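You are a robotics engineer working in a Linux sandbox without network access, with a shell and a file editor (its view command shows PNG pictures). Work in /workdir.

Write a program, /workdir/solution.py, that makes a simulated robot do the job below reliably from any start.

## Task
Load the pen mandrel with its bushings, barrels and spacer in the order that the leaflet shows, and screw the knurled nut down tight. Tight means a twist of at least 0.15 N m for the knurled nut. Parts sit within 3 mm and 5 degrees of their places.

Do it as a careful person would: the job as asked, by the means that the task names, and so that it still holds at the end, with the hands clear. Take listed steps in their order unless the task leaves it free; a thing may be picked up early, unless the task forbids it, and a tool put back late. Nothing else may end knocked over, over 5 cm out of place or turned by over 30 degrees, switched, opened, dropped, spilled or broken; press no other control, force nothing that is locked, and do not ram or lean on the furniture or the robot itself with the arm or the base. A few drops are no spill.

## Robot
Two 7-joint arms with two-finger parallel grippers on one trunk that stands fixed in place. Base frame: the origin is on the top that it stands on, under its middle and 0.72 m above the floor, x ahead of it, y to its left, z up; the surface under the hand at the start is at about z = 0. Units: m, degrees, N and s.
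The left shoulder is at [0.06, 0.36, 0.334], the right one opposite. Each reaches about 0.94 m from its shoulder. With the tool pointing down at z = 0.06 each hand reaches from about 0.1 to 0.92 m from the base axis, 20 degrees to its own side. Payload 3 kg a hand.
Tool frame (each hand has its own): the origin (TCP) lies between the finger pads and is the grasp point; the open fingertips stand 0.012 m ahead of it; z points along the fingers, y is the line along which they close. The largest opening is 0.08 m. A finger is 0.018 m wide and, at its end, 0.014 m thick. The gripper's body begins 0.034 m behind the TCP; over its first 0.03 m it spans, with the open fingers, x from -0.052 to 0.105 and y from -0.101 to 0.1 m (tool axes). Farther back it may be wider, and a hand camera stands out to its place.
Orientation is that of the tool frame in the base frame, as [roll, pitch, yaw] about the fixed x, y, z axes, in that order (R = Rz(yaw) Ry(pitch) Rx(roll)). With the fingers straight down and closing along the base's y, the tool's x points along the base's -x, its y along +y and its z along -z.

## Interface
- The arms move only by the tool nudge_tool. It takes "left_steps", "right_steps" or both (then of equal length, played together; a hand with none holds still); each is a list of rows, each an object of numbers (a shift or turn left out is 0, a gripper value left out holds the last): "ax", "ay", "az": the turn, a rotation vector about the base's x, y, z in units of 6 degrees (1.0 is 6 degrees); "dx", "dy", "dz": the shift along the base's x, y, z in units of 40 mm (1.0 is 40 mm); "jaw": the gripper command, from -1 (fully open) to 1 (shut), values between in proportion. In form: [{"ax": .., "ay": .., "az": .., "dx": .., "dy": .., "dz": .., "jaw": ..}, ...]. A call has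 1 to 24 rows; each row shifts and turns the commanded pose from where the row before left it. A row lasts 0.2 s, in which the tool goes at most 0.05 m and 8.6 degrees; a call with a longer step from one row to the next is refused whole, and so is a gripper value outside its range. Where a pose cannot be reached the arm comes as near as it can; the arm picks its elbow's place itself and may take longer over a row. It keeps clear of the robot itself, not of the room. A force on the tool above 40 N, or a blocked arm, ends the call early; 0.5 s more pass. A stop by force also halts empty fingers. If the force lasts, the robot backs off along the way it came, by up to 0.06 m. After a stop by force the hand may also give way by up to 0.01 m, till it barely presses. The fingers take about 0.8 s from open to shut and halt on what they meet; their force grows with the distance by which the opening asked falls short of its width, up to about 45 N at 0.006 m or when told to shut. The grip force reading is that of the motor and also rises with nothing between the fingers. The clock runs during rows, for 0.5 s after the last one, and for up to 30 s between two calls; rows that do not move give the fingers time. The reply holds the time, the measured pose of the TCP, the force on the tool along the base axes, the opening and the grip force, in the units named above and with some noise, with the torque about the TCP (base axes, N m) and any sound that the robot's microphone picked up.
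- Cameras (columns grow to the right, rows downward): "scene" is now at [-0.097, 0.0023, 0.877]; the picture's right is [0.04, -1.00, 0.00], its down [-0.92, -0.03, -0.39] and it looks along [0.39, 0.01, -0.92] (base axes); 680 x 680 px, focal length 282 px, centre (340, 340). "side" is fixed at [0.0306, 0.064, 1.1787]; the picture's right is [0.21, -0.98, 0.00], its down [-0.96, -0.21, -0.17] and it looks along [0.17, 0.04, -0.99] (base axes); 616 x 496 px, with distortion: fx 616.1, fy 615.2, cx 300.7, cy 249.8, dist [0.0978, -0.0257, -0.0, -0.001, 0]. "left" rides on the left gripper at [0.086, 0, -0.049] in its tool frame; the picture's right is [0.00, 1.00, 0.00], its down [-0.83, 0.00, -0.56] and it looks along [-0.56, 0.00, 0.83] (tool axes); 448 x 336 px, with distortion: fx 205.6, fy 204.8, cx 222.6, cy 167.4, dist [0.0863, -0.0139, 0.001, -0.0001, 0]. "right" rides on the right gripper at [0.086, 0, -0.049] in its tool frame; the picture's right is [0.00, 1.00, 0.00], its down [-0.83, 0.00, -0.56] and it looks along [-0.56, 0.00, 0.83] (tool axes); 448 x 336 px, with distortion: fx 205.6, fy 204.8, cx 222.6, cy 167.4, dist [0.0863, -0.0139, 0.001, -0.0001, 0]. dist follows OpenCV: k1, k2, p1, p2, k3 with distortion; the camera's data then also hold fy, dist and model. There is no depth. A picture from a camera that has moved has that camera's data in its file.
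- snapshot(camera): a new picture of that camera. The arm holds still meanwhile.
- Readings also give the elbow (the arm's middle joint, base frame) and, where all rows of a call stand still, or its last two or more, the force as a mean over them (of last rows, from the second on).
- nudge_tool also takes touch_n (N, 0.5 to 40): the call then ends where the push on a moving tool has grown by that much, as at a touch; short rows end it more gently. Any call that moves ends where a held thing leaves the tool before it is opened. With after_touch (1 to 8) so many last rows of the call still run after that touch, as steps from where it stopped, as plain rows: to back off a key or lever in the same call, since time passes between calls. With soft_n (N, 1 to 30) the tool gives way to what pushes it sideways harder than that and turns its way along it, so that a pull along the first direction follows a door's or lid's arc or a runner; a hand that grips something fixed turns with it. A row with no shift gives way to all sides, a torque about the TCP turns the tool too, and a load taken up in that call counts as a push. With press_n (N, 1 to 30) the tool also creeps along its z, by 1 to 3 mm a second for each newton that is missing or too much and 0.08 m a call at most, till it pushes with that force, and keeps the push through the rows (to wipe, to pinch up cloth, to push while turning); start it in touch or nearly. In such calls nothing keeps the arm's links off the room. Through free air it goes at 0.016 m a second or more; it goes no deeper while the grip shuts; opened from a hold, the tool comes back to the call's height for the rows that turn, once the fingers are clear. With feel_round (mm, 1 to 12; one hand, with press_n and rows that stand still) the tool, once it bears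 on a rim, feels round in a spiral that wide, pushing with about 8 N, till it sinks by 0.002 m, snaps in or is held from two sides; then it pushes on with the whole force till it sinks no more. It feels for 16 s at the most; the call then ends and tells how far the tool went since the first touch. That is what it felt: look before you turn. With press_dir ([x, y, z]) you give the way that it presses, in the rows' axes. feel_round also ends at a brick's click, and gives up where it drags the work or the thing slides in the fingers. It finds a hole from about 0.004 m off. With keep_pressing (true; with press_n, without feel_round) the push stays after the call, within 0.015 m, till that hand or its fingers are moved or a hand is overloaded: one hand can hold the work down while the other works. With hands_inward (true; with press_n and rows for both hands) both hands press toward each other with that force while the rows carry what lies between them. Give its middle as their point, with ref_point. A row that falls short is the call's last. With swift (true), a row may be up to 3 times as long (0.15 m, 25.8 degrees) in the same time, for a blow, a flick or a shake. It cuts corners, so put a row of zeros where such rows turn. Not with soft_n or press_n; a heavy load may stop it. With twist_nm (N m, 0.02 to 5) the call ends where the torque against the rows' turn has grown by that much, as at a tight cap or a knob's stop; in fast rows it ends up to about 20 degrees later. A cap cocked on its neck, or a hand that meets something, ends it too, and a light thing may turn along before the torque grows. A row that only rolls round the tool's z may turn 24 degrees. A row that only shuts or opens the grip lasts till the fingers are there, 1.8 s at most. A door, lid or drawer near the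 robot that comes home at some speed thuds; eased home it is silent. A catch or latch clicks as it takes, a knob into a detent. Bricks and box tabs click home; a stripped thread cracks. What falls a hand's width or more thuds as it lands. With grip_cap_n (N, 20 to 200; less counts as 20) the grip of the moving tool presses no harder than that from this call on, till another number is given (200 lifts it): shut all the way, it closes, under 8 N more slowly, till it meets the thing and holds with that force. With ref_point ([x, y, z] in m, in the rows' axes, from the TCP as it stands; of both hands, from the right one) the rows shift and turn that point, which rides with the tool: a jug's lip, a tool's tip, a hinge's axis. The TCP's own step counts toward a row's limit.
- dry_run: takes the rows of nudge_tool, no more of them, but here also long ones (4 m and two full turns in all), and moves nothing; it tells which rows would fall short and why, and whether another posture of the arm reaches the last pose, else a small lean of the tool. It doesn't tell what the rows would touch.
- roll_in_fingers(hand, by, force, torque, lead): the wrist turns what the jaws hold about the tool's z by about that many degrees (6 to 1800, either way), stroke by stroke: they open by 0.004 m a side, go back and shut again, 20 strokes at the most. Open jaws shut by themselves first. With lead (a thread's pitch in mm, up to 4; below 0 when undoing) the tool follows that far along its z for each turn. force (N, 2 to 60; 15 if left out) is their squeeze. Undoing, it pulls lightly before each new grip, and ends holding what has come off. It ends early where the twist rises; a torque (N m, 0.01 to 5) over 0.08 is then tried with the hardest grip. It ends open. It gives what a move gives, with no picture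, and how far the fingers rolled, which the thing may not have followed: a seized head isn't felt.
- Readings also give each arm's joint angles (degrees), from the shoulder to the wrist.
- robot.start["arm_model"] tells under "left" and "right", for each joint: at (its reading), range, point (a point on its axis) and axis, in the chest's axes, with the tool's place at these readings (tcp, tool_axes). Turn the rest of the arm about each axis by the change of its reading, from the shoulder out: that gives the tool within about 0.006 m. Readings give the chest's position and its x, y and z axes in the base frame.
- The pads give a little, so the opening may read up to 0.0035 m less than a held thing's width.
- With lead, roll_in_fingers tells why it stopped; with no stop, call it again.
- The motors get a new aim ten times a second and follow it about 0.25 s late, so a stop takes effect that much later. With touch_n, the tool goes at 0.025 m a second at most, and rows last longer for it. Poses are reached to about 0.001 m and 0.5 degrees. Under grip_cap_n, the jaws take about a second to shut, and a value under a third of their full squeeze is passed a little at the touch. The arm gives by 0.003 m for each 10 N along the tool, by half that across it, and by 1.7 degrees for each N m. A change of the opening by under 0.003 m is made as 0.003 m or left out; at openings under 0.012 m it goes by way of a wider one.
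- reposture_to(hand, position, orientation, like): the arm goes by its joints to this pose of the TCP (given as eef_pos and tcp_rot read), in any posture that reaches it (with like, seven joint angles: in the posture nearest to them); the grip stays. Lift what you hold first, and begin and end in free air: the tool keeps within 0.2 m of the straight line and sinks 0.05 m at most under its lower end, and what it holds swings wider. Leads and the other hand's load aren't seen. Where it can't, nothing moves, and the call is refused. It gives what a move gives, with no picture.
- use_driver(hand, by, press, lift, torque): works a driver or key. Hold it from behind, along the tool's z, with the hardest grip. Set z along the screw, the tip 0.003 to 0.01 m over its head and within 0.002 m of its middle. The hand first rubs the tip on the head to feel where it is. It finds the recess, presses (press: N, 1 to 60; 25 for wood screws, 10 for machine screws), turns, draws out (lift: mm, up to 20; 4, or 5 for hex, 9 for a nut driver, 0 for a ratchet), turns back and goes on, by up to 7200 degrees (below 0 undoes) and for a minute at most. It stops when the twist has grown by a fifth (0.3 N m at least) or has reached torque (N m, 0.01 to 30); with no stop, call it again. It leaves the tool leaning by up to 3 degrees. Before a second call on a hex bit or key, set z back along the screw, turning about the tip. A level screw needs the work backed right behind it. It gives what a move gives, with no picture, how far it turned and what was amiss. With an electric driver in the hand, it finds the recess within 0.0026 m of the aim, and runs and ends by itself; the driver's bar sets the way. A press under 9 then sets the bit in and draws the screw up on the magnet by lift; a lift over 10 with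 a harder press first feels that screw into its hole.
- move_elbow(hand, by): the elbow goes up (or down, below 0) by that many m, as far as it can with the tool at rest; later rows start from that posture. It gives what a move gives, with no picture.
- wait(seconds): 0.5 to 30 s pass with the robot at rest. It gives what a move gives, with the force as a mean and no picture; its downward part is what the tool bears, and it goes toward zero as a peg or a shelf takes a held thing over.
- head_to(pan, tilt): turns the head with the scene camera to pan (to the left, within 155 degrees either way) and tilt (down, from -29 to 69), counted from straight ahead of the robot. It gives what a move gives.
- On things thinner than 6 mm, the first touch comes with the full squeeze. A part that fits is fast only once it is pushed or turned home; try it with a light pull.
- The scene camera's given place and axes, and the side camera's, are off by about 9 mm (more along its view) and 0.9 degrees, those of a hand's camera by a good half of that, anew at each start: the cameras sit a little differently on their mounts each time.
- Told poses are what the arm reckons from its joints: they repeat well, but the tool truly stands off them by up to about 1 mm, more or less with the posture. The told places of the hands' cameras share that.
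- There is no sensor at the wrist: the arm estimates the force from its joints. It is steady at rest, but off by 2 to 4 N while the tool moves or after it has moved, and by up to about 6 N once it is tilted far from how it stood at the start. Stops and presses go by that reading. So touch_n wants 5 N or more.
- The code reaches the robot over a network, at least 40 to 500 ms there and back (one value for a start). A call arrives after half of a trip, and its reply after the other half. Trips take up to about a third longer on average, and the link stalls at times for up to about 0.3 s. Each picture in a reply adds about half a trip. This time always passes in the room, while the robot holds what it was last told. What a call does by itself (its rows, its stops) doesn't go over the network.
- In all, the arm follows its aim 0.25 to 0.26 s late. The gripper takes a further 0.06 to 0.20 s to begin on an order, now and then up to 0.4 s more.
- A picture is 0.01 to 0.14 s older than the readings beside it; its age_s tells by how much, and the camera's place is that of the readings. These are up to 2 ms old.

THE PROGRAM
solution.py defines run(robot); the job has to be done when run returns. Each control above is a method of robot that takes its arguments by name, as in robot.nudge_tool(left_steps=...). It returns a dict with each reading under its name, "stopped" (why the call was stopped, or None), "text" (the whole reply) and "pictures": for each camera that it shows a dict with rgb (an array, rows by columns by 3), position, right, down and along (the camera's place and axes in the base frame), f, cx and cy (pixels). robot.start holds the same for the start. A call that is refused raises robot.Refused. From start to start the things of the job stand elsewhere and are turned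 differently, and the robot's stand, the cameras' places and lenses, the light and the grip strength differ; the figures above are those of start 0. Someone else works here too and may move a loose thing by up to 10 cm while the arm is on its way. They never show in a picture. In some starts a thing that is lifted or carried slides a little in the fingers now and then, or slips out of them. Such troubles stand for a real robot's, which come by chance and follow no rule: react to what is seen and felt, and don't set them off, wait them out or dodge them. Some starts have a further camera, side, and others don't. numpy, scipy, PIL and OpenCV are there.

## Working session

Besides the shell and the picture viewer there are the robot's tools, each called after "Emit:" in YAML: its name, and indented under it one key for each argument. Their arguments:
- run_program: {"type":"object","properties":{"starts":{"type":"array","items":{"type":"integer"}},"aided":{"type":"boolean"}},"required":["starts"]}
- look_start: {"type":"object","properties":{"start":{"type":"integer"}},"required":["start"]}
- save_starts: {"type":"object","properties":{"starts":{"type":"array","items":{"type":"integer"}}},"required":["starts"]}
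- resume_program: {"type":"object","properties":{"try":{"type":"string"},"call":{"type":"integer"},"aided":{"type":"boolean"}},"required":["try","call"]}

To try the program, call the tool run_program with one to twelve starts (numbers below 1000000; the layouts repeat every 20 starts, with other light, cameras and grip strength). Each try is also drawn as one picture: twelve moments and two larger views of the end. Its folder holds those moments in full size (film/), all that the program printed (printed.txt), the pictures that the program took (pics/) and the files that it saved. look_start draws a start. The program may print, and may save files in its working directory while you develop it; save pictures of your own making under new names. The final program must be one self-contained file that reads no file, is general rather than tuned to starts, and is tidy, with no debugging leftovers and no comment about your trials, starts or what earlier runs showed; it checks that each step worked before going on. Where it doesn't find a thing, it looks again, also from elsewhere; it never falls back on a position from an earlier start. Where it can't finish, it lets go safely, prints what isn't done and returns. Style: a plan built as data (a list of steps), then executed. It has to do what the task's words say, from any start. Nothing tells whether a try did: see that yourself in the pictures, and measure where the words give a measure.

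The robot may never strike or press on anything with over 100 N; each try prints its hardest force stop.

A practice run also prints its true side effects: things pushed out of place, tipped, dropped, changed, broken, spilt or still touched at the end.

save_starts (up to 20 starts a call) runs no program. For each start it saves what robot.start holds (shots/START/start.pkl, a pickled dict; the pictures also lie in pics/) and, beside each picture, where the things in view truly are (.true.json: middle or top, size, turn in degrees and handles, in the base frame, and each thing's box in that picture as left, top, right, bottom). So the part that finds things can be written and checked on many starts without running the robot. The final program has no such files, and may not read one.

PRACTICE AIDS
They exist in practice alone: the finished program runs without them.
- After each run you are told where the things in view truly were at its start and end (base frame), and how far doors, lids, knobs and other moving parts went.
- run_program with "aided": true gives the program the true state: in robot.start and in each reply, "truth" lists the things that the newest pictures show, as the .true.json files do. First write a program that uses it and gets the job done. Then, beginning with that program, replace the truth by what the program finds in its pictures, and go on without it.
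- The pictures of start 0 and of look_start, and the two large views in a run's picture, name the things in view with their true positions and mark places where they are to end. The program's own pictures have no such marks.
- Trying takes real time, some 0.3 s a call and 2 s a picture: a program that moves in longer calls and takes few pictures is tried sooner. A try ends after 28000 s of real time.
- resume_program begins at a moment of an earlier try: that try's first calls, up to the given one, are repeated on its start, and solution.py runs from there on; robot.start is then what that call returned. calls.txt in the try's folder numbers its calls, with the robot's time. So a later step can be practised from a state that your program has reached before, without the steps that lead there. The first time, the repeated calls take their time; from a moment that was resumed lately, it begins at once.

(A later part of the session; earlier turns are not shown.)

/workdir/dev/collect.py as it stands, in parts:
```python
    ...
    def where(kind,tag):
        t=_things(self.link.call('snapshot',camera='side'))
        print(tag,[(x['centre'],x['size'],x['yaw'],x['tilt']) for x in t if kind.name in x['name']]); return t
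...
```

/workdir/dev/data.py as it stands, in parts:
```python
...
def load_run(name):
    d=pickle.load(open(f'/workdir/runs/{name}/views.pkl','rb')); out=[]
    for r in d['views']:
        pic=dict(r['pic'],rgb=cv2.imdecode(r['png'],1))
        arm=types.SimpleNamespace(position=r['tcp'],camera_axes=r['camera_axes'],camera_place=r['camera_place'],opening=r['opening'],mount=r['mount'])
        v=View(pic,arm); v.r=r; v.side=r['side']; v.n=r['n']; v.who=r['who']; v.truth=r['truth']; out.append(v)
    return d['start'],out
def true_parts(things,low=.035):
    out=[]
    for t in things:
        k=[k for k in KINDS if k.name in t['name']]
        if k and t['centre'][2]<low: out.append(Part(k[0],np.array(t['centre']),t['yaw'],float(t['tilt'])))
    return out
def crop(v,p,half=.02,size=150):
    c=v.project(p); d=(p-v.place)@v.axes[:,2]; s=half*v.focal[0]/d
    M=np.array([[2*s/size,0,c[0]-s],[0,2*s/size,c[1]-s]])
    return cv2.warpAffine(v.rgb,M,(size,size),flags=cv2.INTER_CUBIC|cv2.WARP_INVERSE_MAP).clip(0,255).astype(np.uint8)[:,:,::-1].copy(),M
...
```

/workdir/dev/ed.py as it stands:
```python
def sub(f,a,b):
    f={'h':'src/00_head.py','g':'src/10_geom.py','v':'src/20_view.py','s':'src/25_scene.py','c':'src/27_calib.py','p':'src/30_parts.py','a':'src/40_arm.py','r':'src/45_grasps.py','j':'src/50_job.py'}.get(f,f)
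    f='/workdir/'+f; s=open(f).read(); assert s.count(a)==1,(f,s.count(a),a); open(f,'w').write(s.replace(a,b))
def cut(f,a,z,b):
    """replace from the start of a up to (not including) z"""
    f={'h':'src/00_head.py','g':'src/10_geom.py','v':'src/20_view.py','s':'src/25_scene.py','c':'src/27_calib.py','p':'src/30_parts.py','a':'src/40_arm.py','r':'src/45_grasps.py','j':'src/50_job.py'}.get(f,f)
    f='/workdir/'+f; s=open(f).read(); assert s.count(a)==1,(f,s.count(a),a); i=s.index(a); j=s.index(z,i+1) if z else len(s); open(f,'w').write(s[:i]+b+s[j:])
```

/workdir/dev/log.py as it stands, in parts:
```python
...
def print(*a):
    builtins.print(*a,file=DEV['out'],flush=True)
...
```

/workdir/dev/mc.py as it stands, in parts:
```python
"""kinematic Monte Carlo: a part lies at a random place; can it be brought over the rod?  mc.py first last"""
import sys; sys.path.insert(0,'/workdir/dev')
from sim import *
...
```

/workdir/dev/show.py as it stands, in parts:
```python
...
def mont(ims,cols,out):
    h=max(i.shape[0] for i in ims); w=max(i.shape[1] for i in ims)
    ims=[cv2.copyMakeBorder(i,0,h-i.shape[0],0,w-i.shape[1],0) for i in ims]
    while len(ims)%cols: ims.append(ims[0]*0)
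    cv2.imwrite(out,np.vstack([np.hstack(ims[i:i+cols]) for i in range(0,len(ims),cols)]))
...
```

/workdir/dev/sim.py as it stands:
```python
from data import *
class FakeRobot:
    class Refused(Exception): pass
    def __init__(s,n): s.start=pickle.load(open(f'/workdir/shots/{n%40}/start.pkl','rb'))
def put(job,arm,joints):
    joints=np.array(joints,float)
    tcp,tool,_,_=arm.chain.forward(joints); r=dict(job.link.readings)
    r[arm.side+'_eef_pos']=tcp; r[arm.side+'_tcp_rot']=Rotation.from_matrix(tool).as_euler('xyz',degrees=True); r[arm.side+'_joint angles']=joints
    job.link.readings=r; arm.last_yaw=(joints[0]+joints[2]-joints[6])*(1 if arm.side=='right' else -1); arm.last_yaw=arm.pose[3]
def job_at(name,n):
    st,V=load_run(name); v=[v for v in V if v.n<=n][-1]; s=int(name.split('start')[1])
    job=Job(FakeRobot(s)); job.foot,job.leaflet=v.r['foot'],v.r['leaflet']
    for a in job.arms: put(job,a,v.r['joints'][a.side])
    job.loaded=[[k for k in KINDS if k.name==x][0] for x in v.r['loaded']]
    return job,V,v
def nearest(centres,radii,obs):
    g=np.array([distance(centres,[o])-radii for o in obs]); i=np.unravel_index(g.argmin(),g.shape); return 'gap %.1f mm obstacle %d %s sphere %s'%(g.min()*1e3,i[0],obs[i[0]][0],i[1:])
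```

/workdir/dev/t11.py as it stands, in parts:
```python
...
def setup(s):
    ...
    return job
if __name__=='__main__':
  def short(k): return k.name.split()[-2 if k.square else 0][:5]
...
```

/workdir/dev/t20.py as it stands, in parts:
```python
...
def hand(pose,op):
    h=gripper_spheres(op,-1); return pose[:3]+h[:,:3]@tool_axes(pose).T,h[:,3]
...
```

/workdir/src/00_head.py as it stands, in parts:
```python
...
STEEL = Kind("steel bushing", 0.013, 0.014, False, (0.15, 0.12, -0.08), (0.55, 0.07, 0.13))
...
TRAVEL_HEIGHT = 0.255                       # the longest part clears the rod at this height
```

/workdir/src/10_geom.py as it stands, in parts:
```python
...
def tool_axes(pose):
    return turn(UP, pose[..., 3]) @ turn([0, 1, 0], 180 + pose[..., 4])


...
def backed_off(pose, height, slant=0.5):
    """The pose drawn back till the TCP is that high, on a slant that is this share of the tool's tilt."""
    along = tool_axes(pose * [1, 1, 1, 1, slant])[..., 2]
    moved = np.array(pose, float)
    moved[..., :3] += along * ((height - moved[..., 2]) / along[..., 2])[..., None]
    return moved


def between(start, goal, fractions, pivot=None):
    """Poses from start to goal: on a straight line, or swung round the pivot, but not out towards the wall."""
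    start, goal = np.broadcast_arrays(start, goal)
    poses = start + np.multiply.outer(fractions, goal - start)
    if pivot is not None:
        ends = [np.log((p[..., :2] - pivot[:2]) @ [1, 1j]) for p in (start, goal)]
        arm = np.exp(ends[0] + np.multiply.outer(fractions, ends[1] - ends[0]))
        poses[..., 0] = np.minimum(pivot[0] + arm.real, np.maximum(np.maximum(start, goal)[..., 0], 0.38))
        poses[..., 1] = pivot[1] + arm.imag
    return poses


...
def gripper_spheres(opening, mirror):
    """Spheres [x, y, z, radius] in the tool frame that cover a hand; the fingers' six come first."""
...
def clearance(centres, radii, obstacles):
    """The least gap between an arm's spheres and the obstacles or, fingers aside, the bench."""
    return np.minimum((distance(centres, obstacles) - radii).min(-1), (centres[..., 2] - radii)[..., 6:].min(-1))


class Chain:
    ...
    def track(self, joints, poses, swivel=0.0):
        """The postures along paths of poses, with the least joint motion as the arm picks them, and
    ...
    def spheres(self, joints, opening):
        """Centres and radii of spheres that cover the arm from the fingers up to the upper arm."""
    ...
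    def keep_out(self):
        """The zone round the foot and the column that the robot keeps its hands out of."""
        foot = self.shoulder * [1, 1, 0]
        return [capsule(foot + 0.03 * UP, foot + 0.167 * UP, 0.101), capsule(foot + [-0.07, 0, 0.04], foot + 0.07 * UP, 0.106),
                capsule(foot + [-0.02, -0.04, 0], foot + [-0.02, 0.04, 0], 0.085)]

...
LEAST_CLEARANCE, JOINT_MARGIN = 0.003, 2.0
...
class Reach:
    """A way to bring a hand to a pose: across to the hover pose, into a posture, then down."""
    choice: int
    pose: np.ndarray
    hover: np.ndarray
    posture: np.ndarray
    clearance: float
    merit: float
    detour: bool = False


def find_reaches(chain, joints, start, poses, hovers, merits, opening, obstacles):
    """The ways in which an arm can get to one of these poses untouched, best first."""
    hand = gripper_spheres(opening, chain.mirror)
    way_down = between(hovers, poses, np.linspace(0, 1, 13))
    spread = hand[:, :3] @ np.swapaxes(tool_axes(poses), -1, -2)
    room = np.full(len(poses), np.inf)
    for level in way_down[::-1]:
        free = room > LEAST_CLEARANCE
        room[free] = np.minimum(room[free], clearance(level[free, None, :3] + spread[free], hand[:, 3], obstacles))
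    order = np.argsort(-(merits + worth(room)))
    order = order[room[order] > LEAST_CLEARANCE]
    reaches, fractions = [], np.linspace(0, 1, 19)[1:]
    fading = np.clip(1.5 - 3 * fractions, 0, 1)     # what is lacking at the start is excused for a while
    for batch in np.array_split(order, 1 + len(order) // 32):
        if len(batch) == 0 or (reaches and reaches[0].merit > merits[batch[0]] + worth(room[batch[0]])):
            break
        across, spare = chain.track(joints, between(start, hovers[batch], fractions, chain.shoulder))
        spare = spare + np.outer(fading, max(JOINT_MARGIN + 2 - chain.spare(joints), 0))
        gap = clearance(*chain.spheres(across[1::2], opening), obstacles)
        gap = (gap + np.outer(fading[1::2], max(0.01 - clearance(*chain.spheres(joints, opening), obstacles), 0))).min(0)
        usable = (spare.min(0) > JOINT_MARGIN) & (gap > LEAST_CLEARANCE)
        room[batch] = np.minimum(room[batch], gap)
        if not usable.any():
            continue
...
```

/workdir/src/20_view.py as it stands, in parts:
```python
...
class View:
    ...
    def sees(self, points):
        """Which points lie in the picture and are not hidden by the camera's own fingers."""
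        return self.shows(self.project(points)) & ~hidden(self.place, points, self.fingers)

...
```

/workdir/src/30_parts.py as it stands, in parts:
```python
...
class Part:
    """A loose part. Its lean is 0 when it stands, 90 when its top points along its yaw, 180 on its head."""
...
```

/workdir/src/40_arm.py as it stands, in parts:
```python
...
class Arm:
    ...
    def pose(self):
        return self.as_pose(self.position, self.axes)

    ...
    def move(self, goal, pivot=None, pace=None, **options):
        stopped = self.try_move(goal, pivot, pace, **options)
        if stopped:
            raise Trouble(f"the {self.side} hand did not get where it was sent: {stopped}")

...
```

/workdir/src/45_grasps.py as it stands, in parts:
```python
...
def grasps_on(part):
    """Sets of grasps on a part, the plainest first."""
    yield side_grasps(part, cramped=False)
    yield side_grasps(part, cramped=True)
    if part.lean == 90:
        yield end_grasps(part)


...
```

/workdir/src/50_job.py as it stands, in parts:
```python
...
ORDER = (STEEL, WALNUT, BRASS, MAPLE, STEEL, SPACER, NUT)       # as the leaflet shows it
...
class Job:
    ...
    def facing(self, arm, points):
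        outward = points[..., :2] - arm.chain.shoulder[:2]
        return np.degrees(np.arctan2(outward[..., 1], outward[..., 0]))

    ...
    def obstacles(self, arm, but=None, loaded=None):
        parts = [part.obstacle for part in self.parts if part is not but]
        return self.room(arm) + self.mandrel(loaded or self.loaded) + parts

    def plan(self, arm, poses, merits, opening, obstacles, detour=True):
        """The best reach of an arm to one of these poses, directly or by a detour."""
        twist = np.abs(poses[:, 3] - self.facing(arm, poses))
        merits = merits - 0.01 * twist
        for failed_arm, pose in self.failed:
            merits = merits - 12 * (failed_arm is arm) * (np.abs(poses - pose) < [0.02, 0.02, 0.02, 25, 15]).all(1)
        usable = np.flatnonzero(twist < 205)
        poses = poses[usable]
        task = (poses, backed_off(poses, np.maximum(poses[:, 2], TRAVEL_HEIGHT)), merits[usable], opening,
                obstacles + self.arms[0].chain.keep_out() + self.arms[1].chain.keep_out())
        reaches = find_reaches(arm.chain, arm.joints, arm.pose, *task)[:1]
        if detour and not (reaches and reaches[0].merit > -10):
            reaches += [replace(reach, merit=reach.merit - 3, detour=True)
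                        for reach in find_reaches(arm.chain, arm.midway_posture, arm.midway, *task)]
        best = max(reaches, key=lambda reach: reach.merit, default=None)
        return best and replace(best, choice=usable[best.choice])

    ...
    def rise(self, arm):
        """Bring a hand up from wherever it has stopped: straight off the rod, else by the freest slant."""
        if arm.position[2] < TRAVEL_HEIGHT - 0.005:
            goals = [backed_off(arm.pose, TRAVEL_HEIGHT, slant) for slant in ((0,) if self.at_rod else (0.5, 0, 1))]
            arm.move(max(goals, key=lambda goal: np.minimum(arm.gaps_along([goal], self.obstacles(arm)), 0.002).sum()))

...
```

```bash
cd /workdir; cat > dev/t26.py <<'E'
import sys; sys.path.insert(0,'/workdir/dev')
from sim import *
from t11 import setup
def top(job,part,loaded=None,n=4):
  for g in list(grasps_on(part))[1:]:
   for arm in job.arms[1:]:
    obs=job.obstacles(arm,part,loaded)+job.arms[0].chain.keep_out()+job.arms[1].chain.keep_out()
    poses=g.poses; ok=np.abs(poses[:,3]-job.facing(arm,poses))<205; poses=poses[ok]; h=gripper_spheres(g.opening,arm.chain.mirror)
    room=clearance(poses[:,None,:3]+h[:,:3]@np.swapaxes(tool_axes(poses),-1,-2),h[:,3],obs)
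    for i in np.argsort(-room)[:n]:
        p=poses[i]; way=between(backed_off(p,.255),p,np.linspace(0,1,13)); c=way[:,None,:3]+h[:,:3]@tool_axes(p).T
        print('  ',g.span,p.round(3),'%.1f'%(room[i]*1e3),nearest(c,h[:,3],obs))
if __name__=='__main__':
  for s,k,c,yaw,lean in ((10,2,[200,169,8],-130,90),(8,4,[225,216,6.5],-179,90),(12,4,[224,170,26.5],-119,90),(6,5,[202,162,6],0,0),(15,5,[97,-53,6],0,0)):
    job=setup(s); part=Part(ORDER[k],np.array(c)/1e3,yaw,lean); job.parts=[part]; job.loaded=list(ORDER[:k]); print(s,c); top(job,part)
E
python dev/t26.py
```

```text
10 [200, 169, 8]
   0.016 [  0.196   0.164   0.014 198.      5.   ] -2.0 gap -2.0 mm obstacle 36 [0.25 0.15 0.01] sphere (np.int64(12), np.int64(1))
   0.016 [  0.196   0.164   0.015 198.     10.   ] -2.1 gap -2.1 mm obstacle 36 [0.25 0.15 0.01] sphere (np.int64(12), np.int64(0))
   0.016 [  0.196   0.164   0.015  18.    -10.   ] -2.1 gap -2.1 mm obstacle 36 [0.25 0.15 0.01] sphere (np.int64(12), np.int64(3))
   0.016 [  0.196   0.164   0.015 198.     15.   ] -2.4 gap -4.2 mm obstacle 15 [0.06  0.36  0.334] sphere (np.int64(0), np.int64(17))
   0.012 [  0.194   0.174   0.015 -10.    -10.   ] 3.0 gap 1.1 mm obstacle 15 [0.06  0.36  0.334] sphere (np.int64(2), np.int64(31))
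   0.012 [  0.194   0.174   0.015 -10.    -15.   ] 2.7 gap -15.3 mm obstacle 15 [0.06  0.36  0.334] sphere (np.int64(2), np.int64(31))
   0.012 [  0.194   0.174   0.016 -10.    -20.   ] 2.5 gap -30.2 mm obstacle 15 [0.06  0.36  0.334] sphere (np.int64(0), np.int64(23))
   0.012 [  0.194   0.174   0.016 -10.    -25.   ] 2.2 gap -44.7 mm obstacle 15 [0.06  0.36  0.334] sphere (np.int64(0), np.int64(23))
8 [225, 216, 6.5]
   0.013 [  0.218   0.216   0.015 149.    -10.   ] -6.5 gap -6.5 mm obstacle 36 [0.25 0.15 0.01] sphere (np.int64(12), np.int64(0))
   0.013 [  0.218   0.216   0.015 -31.     10.   ] -6.5 gap -6.5 mm obstacle 36 [0.25 0.15 0.01] sphere (np.int64(12), np.int64(3))
   0.013 [  0.218   0.216   0.014 -31.      5.   ] -6.7 gap -6.7 mm obstacle 36 [0.25 0.15 0.01] sphere (np.int64(12), np.int64(3))
   0.013 [  0.218   0.216   0.014 149.     -5.   ] -6.7 gap -6.7 mm obstacle 36 [0.25 0.15 0.01] sphere (np.int64(12), np.int64(0))
   0.014 [  0.225   0.222   0.014 271.     -5.   ] 6.6 gap -5.4 mm obstacle 15 [0.06  0.36  0.334] sphere (np.int64(0), np.int64(17))
   0.014 [  0.225   0.222   0.014 -89.     -5.   ] 6.6 gap -5.4 mm obstacle 15 [0.06  0.36  0.334] sphere (np.int64(0), np.int64(17))
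   0.014 [  0.225   0.222   0.015 -89.    -10.   ] 6.3 gap -18.3 mm obstacle 26 [0.261 0.362 0.613] sphere (np.int64(0), np.int64(36))
   0.014 [  0.225   0.222   0.015 271.    -10.   ] 6.3 gap -18.3 mm obstacle 26 [0.261 0.362 0.613] sphere (np.int64(0), np.int64(36))
12 [224, 170, 26.5]
   0.013 [  0.227   0.176   0.04  -87.    -40.   ] 7.7 gap -35.6 mm obstacle 15 [0.06  0.36  0.334] sphere (np.int64(0), np.int64(17))
   0.013 [  0.227   0.176   0.04  273.    -40.   ] 7.7 gap -35.6 mm obstacle 15 [0.06  0.36  0.334] sphere (np.int64(0), np.int64(17))
   0.013 [  0.227   0.176   0.04  265.    -40.   ] 5.5 gap -55.1 mm obstacle 34 [0.378 0.502 0.452] sphere (np.int64(0), np.int64(36))
   0.013 [  0.227   0.176   0.04  -95.    -40.   ] 5.5 gap -55.1 mm obstacle 34 [0.378 0.502 0.452] sphere (np.int64(0), np.int64(36))
   0.014 [  0.218   0.173   0.04    1.    -40.   ] 8.2 gap -37.4 mm obstacle 15 [0.06  0.36  0.334] sphere (np.int64(0), np.int64(23))
   0.014 [  0.221   0.172   0.04    1.    -40.   ] 8.2 gap -35.8 mm obstacle 15 [0.06  0.36  0.334] sphere (np.int64(0), np.int64(23))
   0.014 [  0.218   0.173   0.04   -6.5   -40.   ] 8.2 gap -53.0 mm obstacle 15 [0.06  0.36  0.334] sphere (np.int64(0), np.int64(23))
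   0.014 [  0.224   0.17    0.04   -6.5   -40.   ] 8.2 gap -48.7 mm obstacle 15 [0.06  0.36  0.334] sphere (np.int64(0), np.int64(23))
6 [202, 162, 6]
   0.017 [  0.195   0.162   0.015   0.    -15.   ] 5.2 gap -9.5 mm obstacle 15 [0.06  0.36  0.334] sphere (np.int64(0), np.int64(23))
   0.017 [  0.195   0.162   0.016   0.    -20.   ] 5.0 gap -19.7 mm obstacle 15 [0.06  0.36  0.334] sphere (np.int64(0), np.int64(23))
   0.017 [  0.195   0.162   0.016   0.    -25.   ] 4.7 gap -26.7 mm obstacle 15 [0.06  0.36  0.334] sphere (np.int64(0), np.int64(23))
   0.017 [  0.195   0.162   0.016   0.    -30.   ] 4.5 gap -29.6 mm obstacle 15 [0.06  0.36  0.334] sphere (np.int64(0), np.int64(23))
15 [97, -53, 6]
   0.017 [  0.097  -0.06    0.016  90.    -30.   ] 6.0 gap 6.0 mm obstacle 40 [ 0.2   -0.05   0.074] sphere (np.int64(12), np.int64(6))
   0.017 [  0.097  -0.06    0.016 270.     35.   ] 5.0 gap 5.0 mm obstacle 1 [-0.028  0.     0.108] sphere (np.int64(12), np.int64(28))
   0.017 [  0.097  -0.056   0.016 270.     35.   ] 5.0 gap 5.0 mm obstacle 1 [-0.028  0.     0.108] sphere (np.int64(12), np.int64(28))
   0.017 [  0.097  -0.06    0.016 270.     30.   ] 5.0 gap 5.0 mm obstacle 1 [-0.028  0.     0.108] sphere (np.int64(12), np.int64(28))
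```

```bash
cd /workdir; grep -n "backed_off\|aimed\|\.hover" src/*.py dev/mc.py dev/log.py
```

```text
src/10_geom.py:25:def backed_off(pose, height, slant=0.5):
src/50_job.py:32:        self.aimed = None       # the arm and the pose of the reach under way
src/50_job.py:80:        task = (poses, backed_off(poses, np.maximum(poses[:, 2], TRAVEL_HEIGHT)), merits[usable], opening,
src/50_job.py:94:        self.aimed = arm, reach.pose
src/50_job.py:95:        arm.travel(reach.hover, reach.posture)
src/50_job.py:104:            goals = [backed_off(arm.pose, TRAVEL_HEIGHT, slant) for slant in ((0,) if self.at_rod else (0.5, 0, 1))]
src/50_job.py:214:        first = self.aimed[0] if self.aimed else self.loader
src/50_job.py:262:            halt = backed_off(pose, max(pose[2], 2 * part.centre[2] - part.floor) + gap) if gap else pose
src/50_job.py:272:        arm.move(backed_off(pose, TRAVEL_HEIGHT))
src/50_job.py:327:        arm.move(backed_off(reach.pose, reach.pose[2] + 0.035))
src/50_job.py:333:        arm.move(backed_off(pose, pose[2] + 0.06), pace=0.02)
src/50_job.py:335:        arm.move(reach.hover)
src/50_job.py:430:            arm.move(reach.hover)
src/50_job.py:525:        arm = self.aimed[0] if self.aimed else None
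src/50_job.py:532:            self.failed.append(self.aimed)
```

```bash
cd /workdir; cat > /tmp/e.py <<'E'
import sys; sys.path.insert(0,'/workdir/dev')
from ed import *
cut('g','def backed_off(pose, height, slant=0.5):','def between(','''def hover_over(pose, slant=0.0, lean=(0.0, 0.0)):
    """The pose drawn back to the travel height, on a slant that is this share of the tool's tilt and
    that leans besides by so much in x and y for each metre of rise."""
    along = tool_axes(pose * [1, 1, 1, 1, slant])[..., 2]
    hover = np.array(pose, float)
    hover[..., :3] += (along / along[..., 2:] + [*lean, 0]) * np.maximum(TRAVEL_HEIGHT - pose[..., 2:3], 0)
    return hover


def hovers_over(pose):
    """The hover poses from which a hand may come down to a pose, the plainest first."""
    return ([hover_over(pose, slant) for slant in (0.5, 0, 1)]
            + [hover_over(pose, 0.5, lean) for lean in ((0.2, 0), (0, 0.2), (0, -0.2))])


''')
cut('g','    detour: bool = False\n','    order = np.argsort(-(merits','''    detour: bool = False

    def above(self, pose, rise):
        """A pose drawn back, parallel to this reach's way down, till it has risen by so much."""
        return pose + (self.hover - self.pose) * rise / (self.hover[2] - self.pose[2])


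def ways_down(poses, hand, obstacles):
    """For each pose, the hover pose from which a hand comes down to it most freely, and its clearance on that way."""
    spread = hand[:, :3] @ np.swapaxes(tool_axes(poses), -1, -2)
    at_end = clearance(poses[:, None, :3] + spread, hand[:, 3], obstacles)
    hovers, room = poses.copy(), np.full(len(poses), LEAST_CLEARANCE - 0.001)
    for trials in hovers_over(poses):
        gap = np.where(room < 0.015, at_end, 0)
        for level in between(trials, poses, np.linspace(0, 1, 13)[:-1]):
            better = gap > room + 0.001
            gap[better] = np.minimum(gap[better], clearance(level[better, None, :3] + spread[better], hand[:, 3], obstacles))
        better = gap > room + 0.001
        hovers[better], room[better] = trials[better], gap[better]
    return hovers, room


def find_reaches(chain, joints, start, poses, hovers, room, merits, opening, obstacles):
    """The ways in which an arm can get to one of these poses untouched, best first."""
    way_down, room = between(hovers, poses, np.linspace(0, 1, 13)), room.copy()
''')
sub('j','''        poses = poses[usable]
        task = (poses, backed_off(poses, np.maximum(poses[:, 2], TRAVEL_HEIGHT)), merits[usable], opening,
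                obstacles + self.arms[0].chain.keep_out() + self.arms[1].chain.keep_out())
''','''        poses, obstacles = poses[usable], obstacles + self.arms[0].chain.keep_out() + self.arms[1].chain.keep_out()
        task = (poses, *ways_down(poses, gripper_spheres(opening, arm.chain.mirror), obstacles), merits[usable], opening, obstacles)
''')
sub('j','goals = [backed_off(arm.pose, TRAVEL_HEIGHT, slant) for slant in ((0,) if self.at_rod else (0.5, 0, 1))]','goals = [hover_over(arm.pose)] if self.at_rod else hovers_over(arm.pose)')
sub('j','halt = backed_off(pose, max(pose[2], 2 * part.centre[2] - part.floor) + gap) if gap else pose','halt = reach.above(pose, max(2 * part.centre[2] - part.floor - pose[2], 0) + gap) if gap else pose')
sub('j','arm.move(backed_off(pose, TRAVEL_HEIGHT))','arm.move(reach.above(pose, TRAVEL_HEIGHT - pose[2]))')
sub('j','arm.move(backed_off(reach.pose, reach.pose[2] + 0.035))','arm.move(reach.above(reach.pose, 0.035))')
sub('j','arm.move(backed_off(pose, pose[2] + 0.06), pace=0.02)','arm.move(reach.above(pose, 0.06), pace=0.02)')
E
python /tmp/e.py; (python dev/t11.py 0 5 10 & python dev/mc.py 58,92,138,144,88,100,60; wait)
```

```text
0 right | steel:r-1/t0/g33 walnu:r-6/t30/g30 brass:r-4/t-20/g26 maple:r-42/t-30/g4 steel:r-6/t0/g22 space:r0/t0/g45 knurl:r-3/t0/g34 11s
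58 ok   L10 [0.25 0.15] 2 brass [200 169   8] yaw -130 lean 90 *r-106/t-10/g3 *l-37/t-30/g7 r0/t0/g45 32s
5 right steel:*r-22/t-15/g9 ->[ 0.33 -0.05](4) | steel:r0/t0/g45 walnu:r-20/t-40/g11 brass:r-12/t0/g15 maple:r-38/t-35/g3 steel:r-2/t10/g34 space:r-6/t30/g27 knurl:r-12/t0/g11 31s
10 right | steel:r0/t0/g45 walnu:r-7/t10/g17 brass:r-23/t-20/g6 maple:r-11/t-30/g19 steel:r-3/t20/g40 space:r-10/t30/g16 knurl:r-6/t0/g18 10s
92 ok   L8 [0.25 0.15] 4 steel [225 216   6] yaw -179 lean 90 *r-84/t-10/g3 *r-34/t-30/g7 r0/t0/g39 30s
138 FAIL L12 [0.25 0.15] 4 steel [224 170  26] yaw -119 lean 90 *r-4/t-10/g24(other) !neither hand reaches the steel bushing !neither hand reaches the steel bushing !neither hand reaches the steel bushing !neither hand reaches the steel bushing 14s
144 FAIL L6 [0.25 0.15] 5 spacer [202 162   6] yaw -156 lean 0 !neither hand reaches the spacer !neither hand reaches the spacer !neither hand reaches the spacer !neither hand reaches the spacer 9s
88 FAIL L10 [0.25 0.15] 1 walnut [132 285  10] yaw -66 lean 90 *r-17/t25/g10(other) !er hand reaches the long walnut barrel !er hand reaches the long walnut barrel !er hand reaches the long walnut barrel !er hand reaches the long walnut barrel 28s
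100 FAIL L15 [ 0.2  -0.05] 5 spacer [ 97 -53   6] yaw -2 lean 0 !neither hand reaches the spacer !neither hand reaches the spacer !neither hand reaches the spacer !neither hand reaches the spacer 9s
60 FAIL L3 [0.2 0. ] 2 brass [  9 161   6] yaw 176 lean 0 !neither hand reaches the brass bushing !neither hand reaches the brass bushing !neither hand reaches the brass bushing !neither hand reaches the brass bushing 65s
```

```bash
cd /workdir; cat > dev/t26.py <<'E'
import sys; sys.path.insert(0,'/workdir/dev')
from sim import *
from t11 import setup
def top(job,part,loaded=None,n=4):
  for g in list(grasps_on(part))[1:]:
   for arm in job.arms:
    obs=job.obstacles(arm,part,loaded)+job.arms[0].chain.keep_out()+job.arms[1].chain.keep_out()
    poses=g.poses; ok=np.abs(poses[:,3]-job.facing(arm,poses))<205; poses=poses[ok]; h=gripper_spheres(g.opening,arm.chain.mirror)
    hov,room=ways_down(poses,h,obs); print(arm.side,g.span,(room>.003).sum())
    for i in np.argsort(-room)[:n]:
        if room[i]<.003: break
        p=poses[i]; J,sp=arm.chain.track(arm.midway_posture,between(arm.midway,hov[i],np.linspace(0,1,19)[1:],arm.chain.shoulder))
        Jd,spd=arm.chain.track(J[-1],between(hov[i],p,np.linspace(0,1,13)))
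        print('  ',p.round(3),hov[i,:2],'%.1f'%(room[i]*1e3),'spare %.0f %.0f'%(sp.min(),spd.min()),Jd[-1].round(),nearest(*arm.chain.spheres(J,g.opening),obs).replace('np.int64',''),nearest(*arm.chain.spheres(Jd,g.opening),obs).replace('np.int64',''))
if __name__=='__main__':
  for s,k,c,yaw,lean in ((12,4,[224,170,26.5],-119,90),(6,5,[202,162,6],0,0),(15,5,[97,-53,6],0,0)):
    job=setup(s); part=Part(ORDER[k],np.array(c)/1e3,yaw,lean); job.parts=[part]; job.loaded=list(ORDER[:k]); print(s,c); top(job,part)
E
python dev/t26.py
```

```text
12 [224, 170, 26.5]
left 0.013 5
   [  0.227   0.176   0.04  -87.    -40.   ] [0.266 0.254] 7.7 spare -13 -23 [ 119.  -70. -123.  182.   24.  -41. -128.] gap 62.8 mm obstacle 38 [0.25  0.15  0.092] sphere ((8), (3)) gap -12.9 mm obstacle 43 [0.06  0.36  0.099] sphere ((12), (38))
   [  0.227   0.176   0.04  -95.    -40.   ] [0.234 0.254] 5.5 spare -15 -21 [ 118.  -63. -117.  181.   31.  -30. -133.] gap 45.4 mm obstacle 8 [0.06 0.36 0.12] sphere ((17), (6)) gap -1.9 mm obstacle 43 [0.06  0.36  0.099] sphere ((12), (38))
   [  0.226   0.173   0.04  -87.    -40.   ] [0.265 0.251] 5.2 spare -14 -23 [ 120.  -71. -123.  182.   24.  -42. -127.] gap 61.8 mm obstacle 38 [0.25  0.15  0.092] sphere ((8), (3)) gap -13.5 mm obstacle 43 [0.06  0.36  0.099] sphere ((12), (38))
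   [ 0.227  0.176  0.039 93.    60.   ] [0.227 0.176] 4.0 spare -24 -24 [  0.  18.  12. 173. 112.  60. -13.] gap 34.0 mm obstacle 8 [0.06 0.36 0.12] sphere ((17), (38)) gap 4.0 mm obstacle 44 [0.025 0.36  0.055] sphere ((12), (32))
right 0.013 0
left 0.014 28
   [  0.218   0.173   0.04    1.    -40.   ] [0.218 0.173] 8.2 spare -31 -34 [-33. -45. 140. 182.  24. -24.  92.] gap 45.4 mm obstacle 8 [0.06 0.36 0.12] sphere ((17), (48)) gap -61.2 mm obstacle 43 [0.06  0.36  0.099] sphere ((12), (39))
   [  0.224   0.17    0.04   -6.5   -40.   ] [0.189 0.179] 8.2 spare -30 -38 [-36. -51. 138. 183.  12. -34.  95.] gap 28.5 mm obstacle 8 [0.06 0.36 0.12] sphere ((17), (48)) gap -83.4 mm obstacle 43 [0.06  0.36  0.099] sphere ((12), (40))
   [  0.221   0.172   0.04   -6.5   -40.   ] [0.221 0.172] 8.2 spare -29 -32 [-36. -50. 139. 183.  15. -34.  94.] gap 42.7 mm obstacle 8 [0.06 0.36 0.12] sphere ((17), (48)) gap -82.9 mm obstacle 43 [0.06  0.36  0.099] sphere ((12), (40))
   [  0.218   0.173   0.04   -6.5   -40.   ] [0.218 0.173] 8.2 spare -29 -33 [-35. -50. 139. 183.  14. -34.  95.] gap 40.7 mm obstacle 8 [0.06 0.36 0.12] sphere ((17), (48)) gap -85.7 mm obstacle 43 [0.06  0.36  0.099] sphere ((12), (40))
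right 0.014 6
   [  0.221   0.172   0.04    1.    -40.   ] [0.143 0.127] 6.6 spare -19 -19 [-37. -62. 124. 126.  24.  20.  79.] gap -72.0 mm obstacle 3 [-0.09  0.    0.55] sphere ((14), (41)) gap -80.7 mm obstacle 3 [-0.09  0.    0.55] sphere ((12), (43))
   [  0.224   0.17    0.04    1.    -40.   ] [0.146 0.126] 6.5 spare -19 -19 [-37. -62. 124. 127.  24.  19.  79.] gap -71.5 mm obstacle 3 [-0.09  0.    0.55] sphere ((14), (41)) gap -82.8 mm obstacle 3 [-0.09  0.    0.55] sphere ((12), (43))
   [  0.218   0.173   0.04    1.    -35.   ] [0.151 0.129] 5.4 spare -13 -13 [-41. -57. 127. 127.  24.  19.  76.] gap -83.0 mm obstacle 3 [-0.09  0.    0.55] sphere ((15), (41)) gap -102.5 mm obstacle 3 [-0.09  0.    0.55] sphere ((11), (43))
   [  0.218   0.173   0.04    1.    -40.   ] [0.14  0.129] 5.0 spare -19 -19 [-37. -62. 124. 126.  24.  20.  79.] gap -72.4 mm obstacle 3 [-0.09  0.    0.55] sphere ((14), (41)) gap -78.6 mm obstacle 3 [-0.09  0.    0.55] sphere ((12), (43))
6 [202, 162, 6]
left 0.017 6
   [  0.195   0.162   0.015   0.    -15.   ] [0.163 0.162] 5.2 spare -12 -90 [-71. -29. 143. 180.  -5. -27.  80.] gap 51.8 mm obstacle 8 [0.06 0.36 0.12] sphere ((17), (48)) gap -35.7 mm obstacle 44 [0.06  0.36  0.099] sphere ((12), (39))
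   [  0.195   0.162   0.016   0.    -20.   ] [0.153 0.162] 5.0 spare -17 -90 [-65. -31. 146. 180.   6. -29.  79.] gap 46.0 mm obstacle 8 [0.06 0.36 0.12] sphere ((17), (48)) gap -40.0 mm obstacle 44 [0.06  0.36  0.099] sphere ((12), (39))
   [  0.195   0.162   0.016   0.    -25.   ] [0.142 0.162] 4.7 spare -22 -90 [-62. -34. 152. 180.  19. -30.  77.] gap 41.4 mm obstacle 8 [0.06 0.36 0.12] sphere ((17), (48)) gap -42.4 mm obstacle 44 [0.06  0.36  0.099] sphere ((12), (38))
   [  0.195   0.162   0.016   0.    -30.   ] [0.131 0.162] 4.5 spare -27 -90 [-60. -37. 159. 178.  35. -31.  72.] gap 38.3 mm obstacle 8 [0.06 0.36 0.12] sphere ((17), (48)) gap -46.4 mm obstacle 44 [0.06  0.36  0.099] sphere ((12), (38))
right 0.017 4
   [  0.195   0.162   0.015   0.    -15.   ] [0.195 0.162] 5.2 spare -90 -12 [ 35.  43.  41. 122. -73.  42. 131.] gap 13.1 mm obstacle 15 [0.06  0.36  0.334] sphere ((17), (23)) gap 5.2 mm obstacle 36 [0.25 0.15 0.01] sphere ((12), (3))
   [  0.195   0.162   0.016   0.    -20.   ] [0.195 0.162] 4.9 spare 16 7 [-58. -43. 142. 128.  18.  17.  75.] gap -3.5 mm obstacle 3 [-0.09  0.    0.55] sphere ((17), (41)) gap -60.4 mm obstacle 3 [-0.09  0.    0.55] sphere ((12), (44))
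   [  0.195   0.162   0.016   0.    -25.   ] [0.142 0.114] 4.7 spare -4 -4 [-48. -50. 135. 127.  28.  18.  71.] gap -81.5 mm obstacle 3 [-0.09  0.    0.55] sphere ((16), (41)) gap -96.3 mm obstacle 3 [-0.09  0.    0.55] sphere ((12), (44))
   [  0.195   0.162   0.016   0.    -30.   ] [0.131 0.114] 4.5 spare -10 -10 [-42. -55. 131. 127.  28.  19.  74.] gap -74.0 mm obstacle 3 [-0.09  0.    0.55] sphere ((15), (41)) gap -100.1 mm obstacle 3 [-0.09  0.    0.55] sphere ((11), (43))
15 [97, -53, 6]
left 0.017 1
   [ 0.094 -0.053  0.015  7.5   15.   ] [ 0.125 -0.049] 3.2 spare 13 13 [ 42.  29.  34. 150.  -6.   8.  86.] gap 23.2 mm obstacle 3 [-0.09  0.    0.55] sphere ((17), (41)) gap -25.2 mm obstacle 3 [-0.09  0.    0.55] sphere ((12), (40))
right 0.017 14
   [  0.097  -0.06    0.016  90.    -30.   ] [ 0.097 -0.124] 6.0 spare -23 -90 [101.  45. -20. 172. -15. -66.  10.] gap 19.8 mm obstacle 47 [ 0.06  -0.36   0.099] sphere ((17), (48)) gap -53.7 mm obstacle 47 [ 0.06  -0.36   0.099] sphere ((10), (39))
   [  0.097  -0.06    0.016 270.     30.   ] [ 0.097 -0.124] 5.0 spare -24 -32 [  95.   43.  -15.  172.  -13.  -65. -175.] gap 18.2 mm obstacle 47 [ 0.06  -0.36   0.099] sphere ((17), (48)) gap -51.7 mm obstacle 47 [ 0.06  -0.36   0.099] sphere ((10), (39))
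   [  0.097  -0.06    0.016 270.     35.   ] [ 0.097 -0.135] 5.0 spare -90 -90 [  37. -126.  -31.  242.   -4.   40. -218.] gap -111.0 mm obstacle 47 [ 0.06  -0.36   0.099] sphere ((17), (48)) gap -86.3 mm obstacle 47 [ 0.06  -0.36   0.099] sphere ((1), (48))
   [  0.097  -0.056   0.016 270.     35.   ] [ 0.097 -0.132] 5.0 spare -90 -90 [  51. -133.  -22.  242.    0.   41. -209.] gap -92.8 mm obstacle 47 [ 0.06  -0.36   0.099] sphere ((17), (48)) gap -83.7 mm obstacle 47 [ 0.06  -0.36   0.099] sphere ((1), (48))
```

```bash
cd /workdir; grep -n "PARTS\|Could not\|STEP" runs/034_start9/log.txt | cut -c1-260 | head -30; sed -n 20,60p dev/data.py; cat dev/show.py | head -30
```

```text
    c=v.project(p); d=(p-v.place)@v.axes[:,2]; s=half*v.focal[0]/d
    M=np.array([[2*s/size,0,c[0]-s],[0,2*s/size,c[1]-s]])
    return cv2.warpAffine(v.rgb,M,(size,size),flags=cv2.INTER_CUBIC|cv2.WARP_INVERSE_MAP).clip(0,255).astype(np.uint8)[:,:,::-1].copy(),M
RUNS=['008_start0','008_start1']+['009_start%d'%s for s in (2,3,6,8,11,13,15,19)]
import sys,glob,cv2,numpy as np
def mont(ims,cols,out):
    h=max(i.shape[0] for i in ims); w=max(i.shape[1] for i in ims)
    ims=[cv2.copyMakeBorder(i,0,h-i.shape[0],0,w-i.shape[1],0) for i in ims]
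    while len(ims)%cols: ims.append(ims[0]*0)
    cv2.imwrite(out,np.vstack([np.hstack(ims[i:i+cols]) for i in range(0,len(ims),cols)]))
if __name__=='__main__':
    ims=[]
    for f in sys.argv[2:]:
        im=cv2.imread(f); cv2.putText(im,f.split('/')[-1][:-4],(5,18),0,.6,(0,0,255),2); ims.append(im)
    mont(ims,int(sys.argv[1]),'dev/m0.png')grep: runs/034_start9/log.txt: No such file or directory
```

```bash
cd /workdir; ls runs/034_start9 | head; grep -n "PARTS\|Could not\|STEP" runs/034_start9/printed.txt | cut -c1-260 | head -24; cat > dev/t28.py <<'E'
import sys; sys.path.insert(0,'/workdir/dev')
from sim import *
st,V=load_run('034_start9')
T=[p for v in V for p in true_parts(v.truth or []) if p.kind is STEEL and abs(p.centre[1]-.162)<.02]; print(T[0].centre,T[0].lean,T[-1].centre)
ims=[]
for v in V:
    if v.sees(T[0].centre[None])[0] and np.linalg.norm(v.place-T[0].centre)<.4:
        im,M=crop(v,T[0].centre,.025,200); cv2.putText(im,'%d %s %s'%(v.n,v.side[0],v.who),(3,14),0,.45,(0,0,255),1); ims.append(im)
mont(ims[:28],7,'dev/m0.png')
E
python dev/t28.py
```

```text
calls.txt
film
film.png
pics
printed.txt
solution.py
views.pkl
1:STEP park the arms
7:STEP find the mandrel and the leaflet
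9:STEP calibrate the hands' cameras
73:STEP find the parts
74:      PARTS [] missing ['steel bushing']
89:      PARTS ['steel [194, 164, 6] lean 90 s 1.13'] missing []
90:STEP make room round the rod
103:      PARTS ['steel [192, 162, 6] lean 90 s 0.76'] missing []
104:Could not make room round the rod: the steel bushing is not as it was last seen.
106:      PARTS ['steel [192, 163, 6] lean 90 s 0.77'] missing []
117:STEP load the steel bushing
126:      PARTS ['steel [193, 165, 6] lean 90 s 1.23 OFF 3'] missing []
128:      PARTS ['steel [194, 166, 6] lean 90 s 1.03 OFF 5'] missing []
130:      PARTS ['steel [194, 165, 6] lean 90 s 0.54 OFF 3'] missing []
135:Could not load the steel bushing: the steel bushing has moved in the fingers.
149:      PARTS ['steel [191, 168, 6] lean 90 s 1.31 OFF 6'] missing []
157:      PARTS ['steel [192, 168, 6] lean 90 s 1.33 OFF 6'] missing []
159:      PARTS ['steel [192, 169, 6] lean 90 s 0.98 OFF 7'] missing []
161:      PARTS ['steel [192, 169, 6] lean 90 s 0.98 OFF 7'] missing []
184:STEP load the long walnut barrel
189:      PARTS ['steel [192, 169, 6] lean 90 s 0.98 OFF 7'] missing []
191:      PARTS ['steel [192, 169, 6] lean 90 s 0.98 OFF 7'] missing []
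193:      PARTS ['steel [192, 169, 6] lean 90 s 0.98 OFF 7'] missing []
198:Could not load the long walnut barrel: the long walnut barrel has moved in the fingers.
[0.192 0.162 0.007] 0.0 [0.192 0.162 0.007]
```

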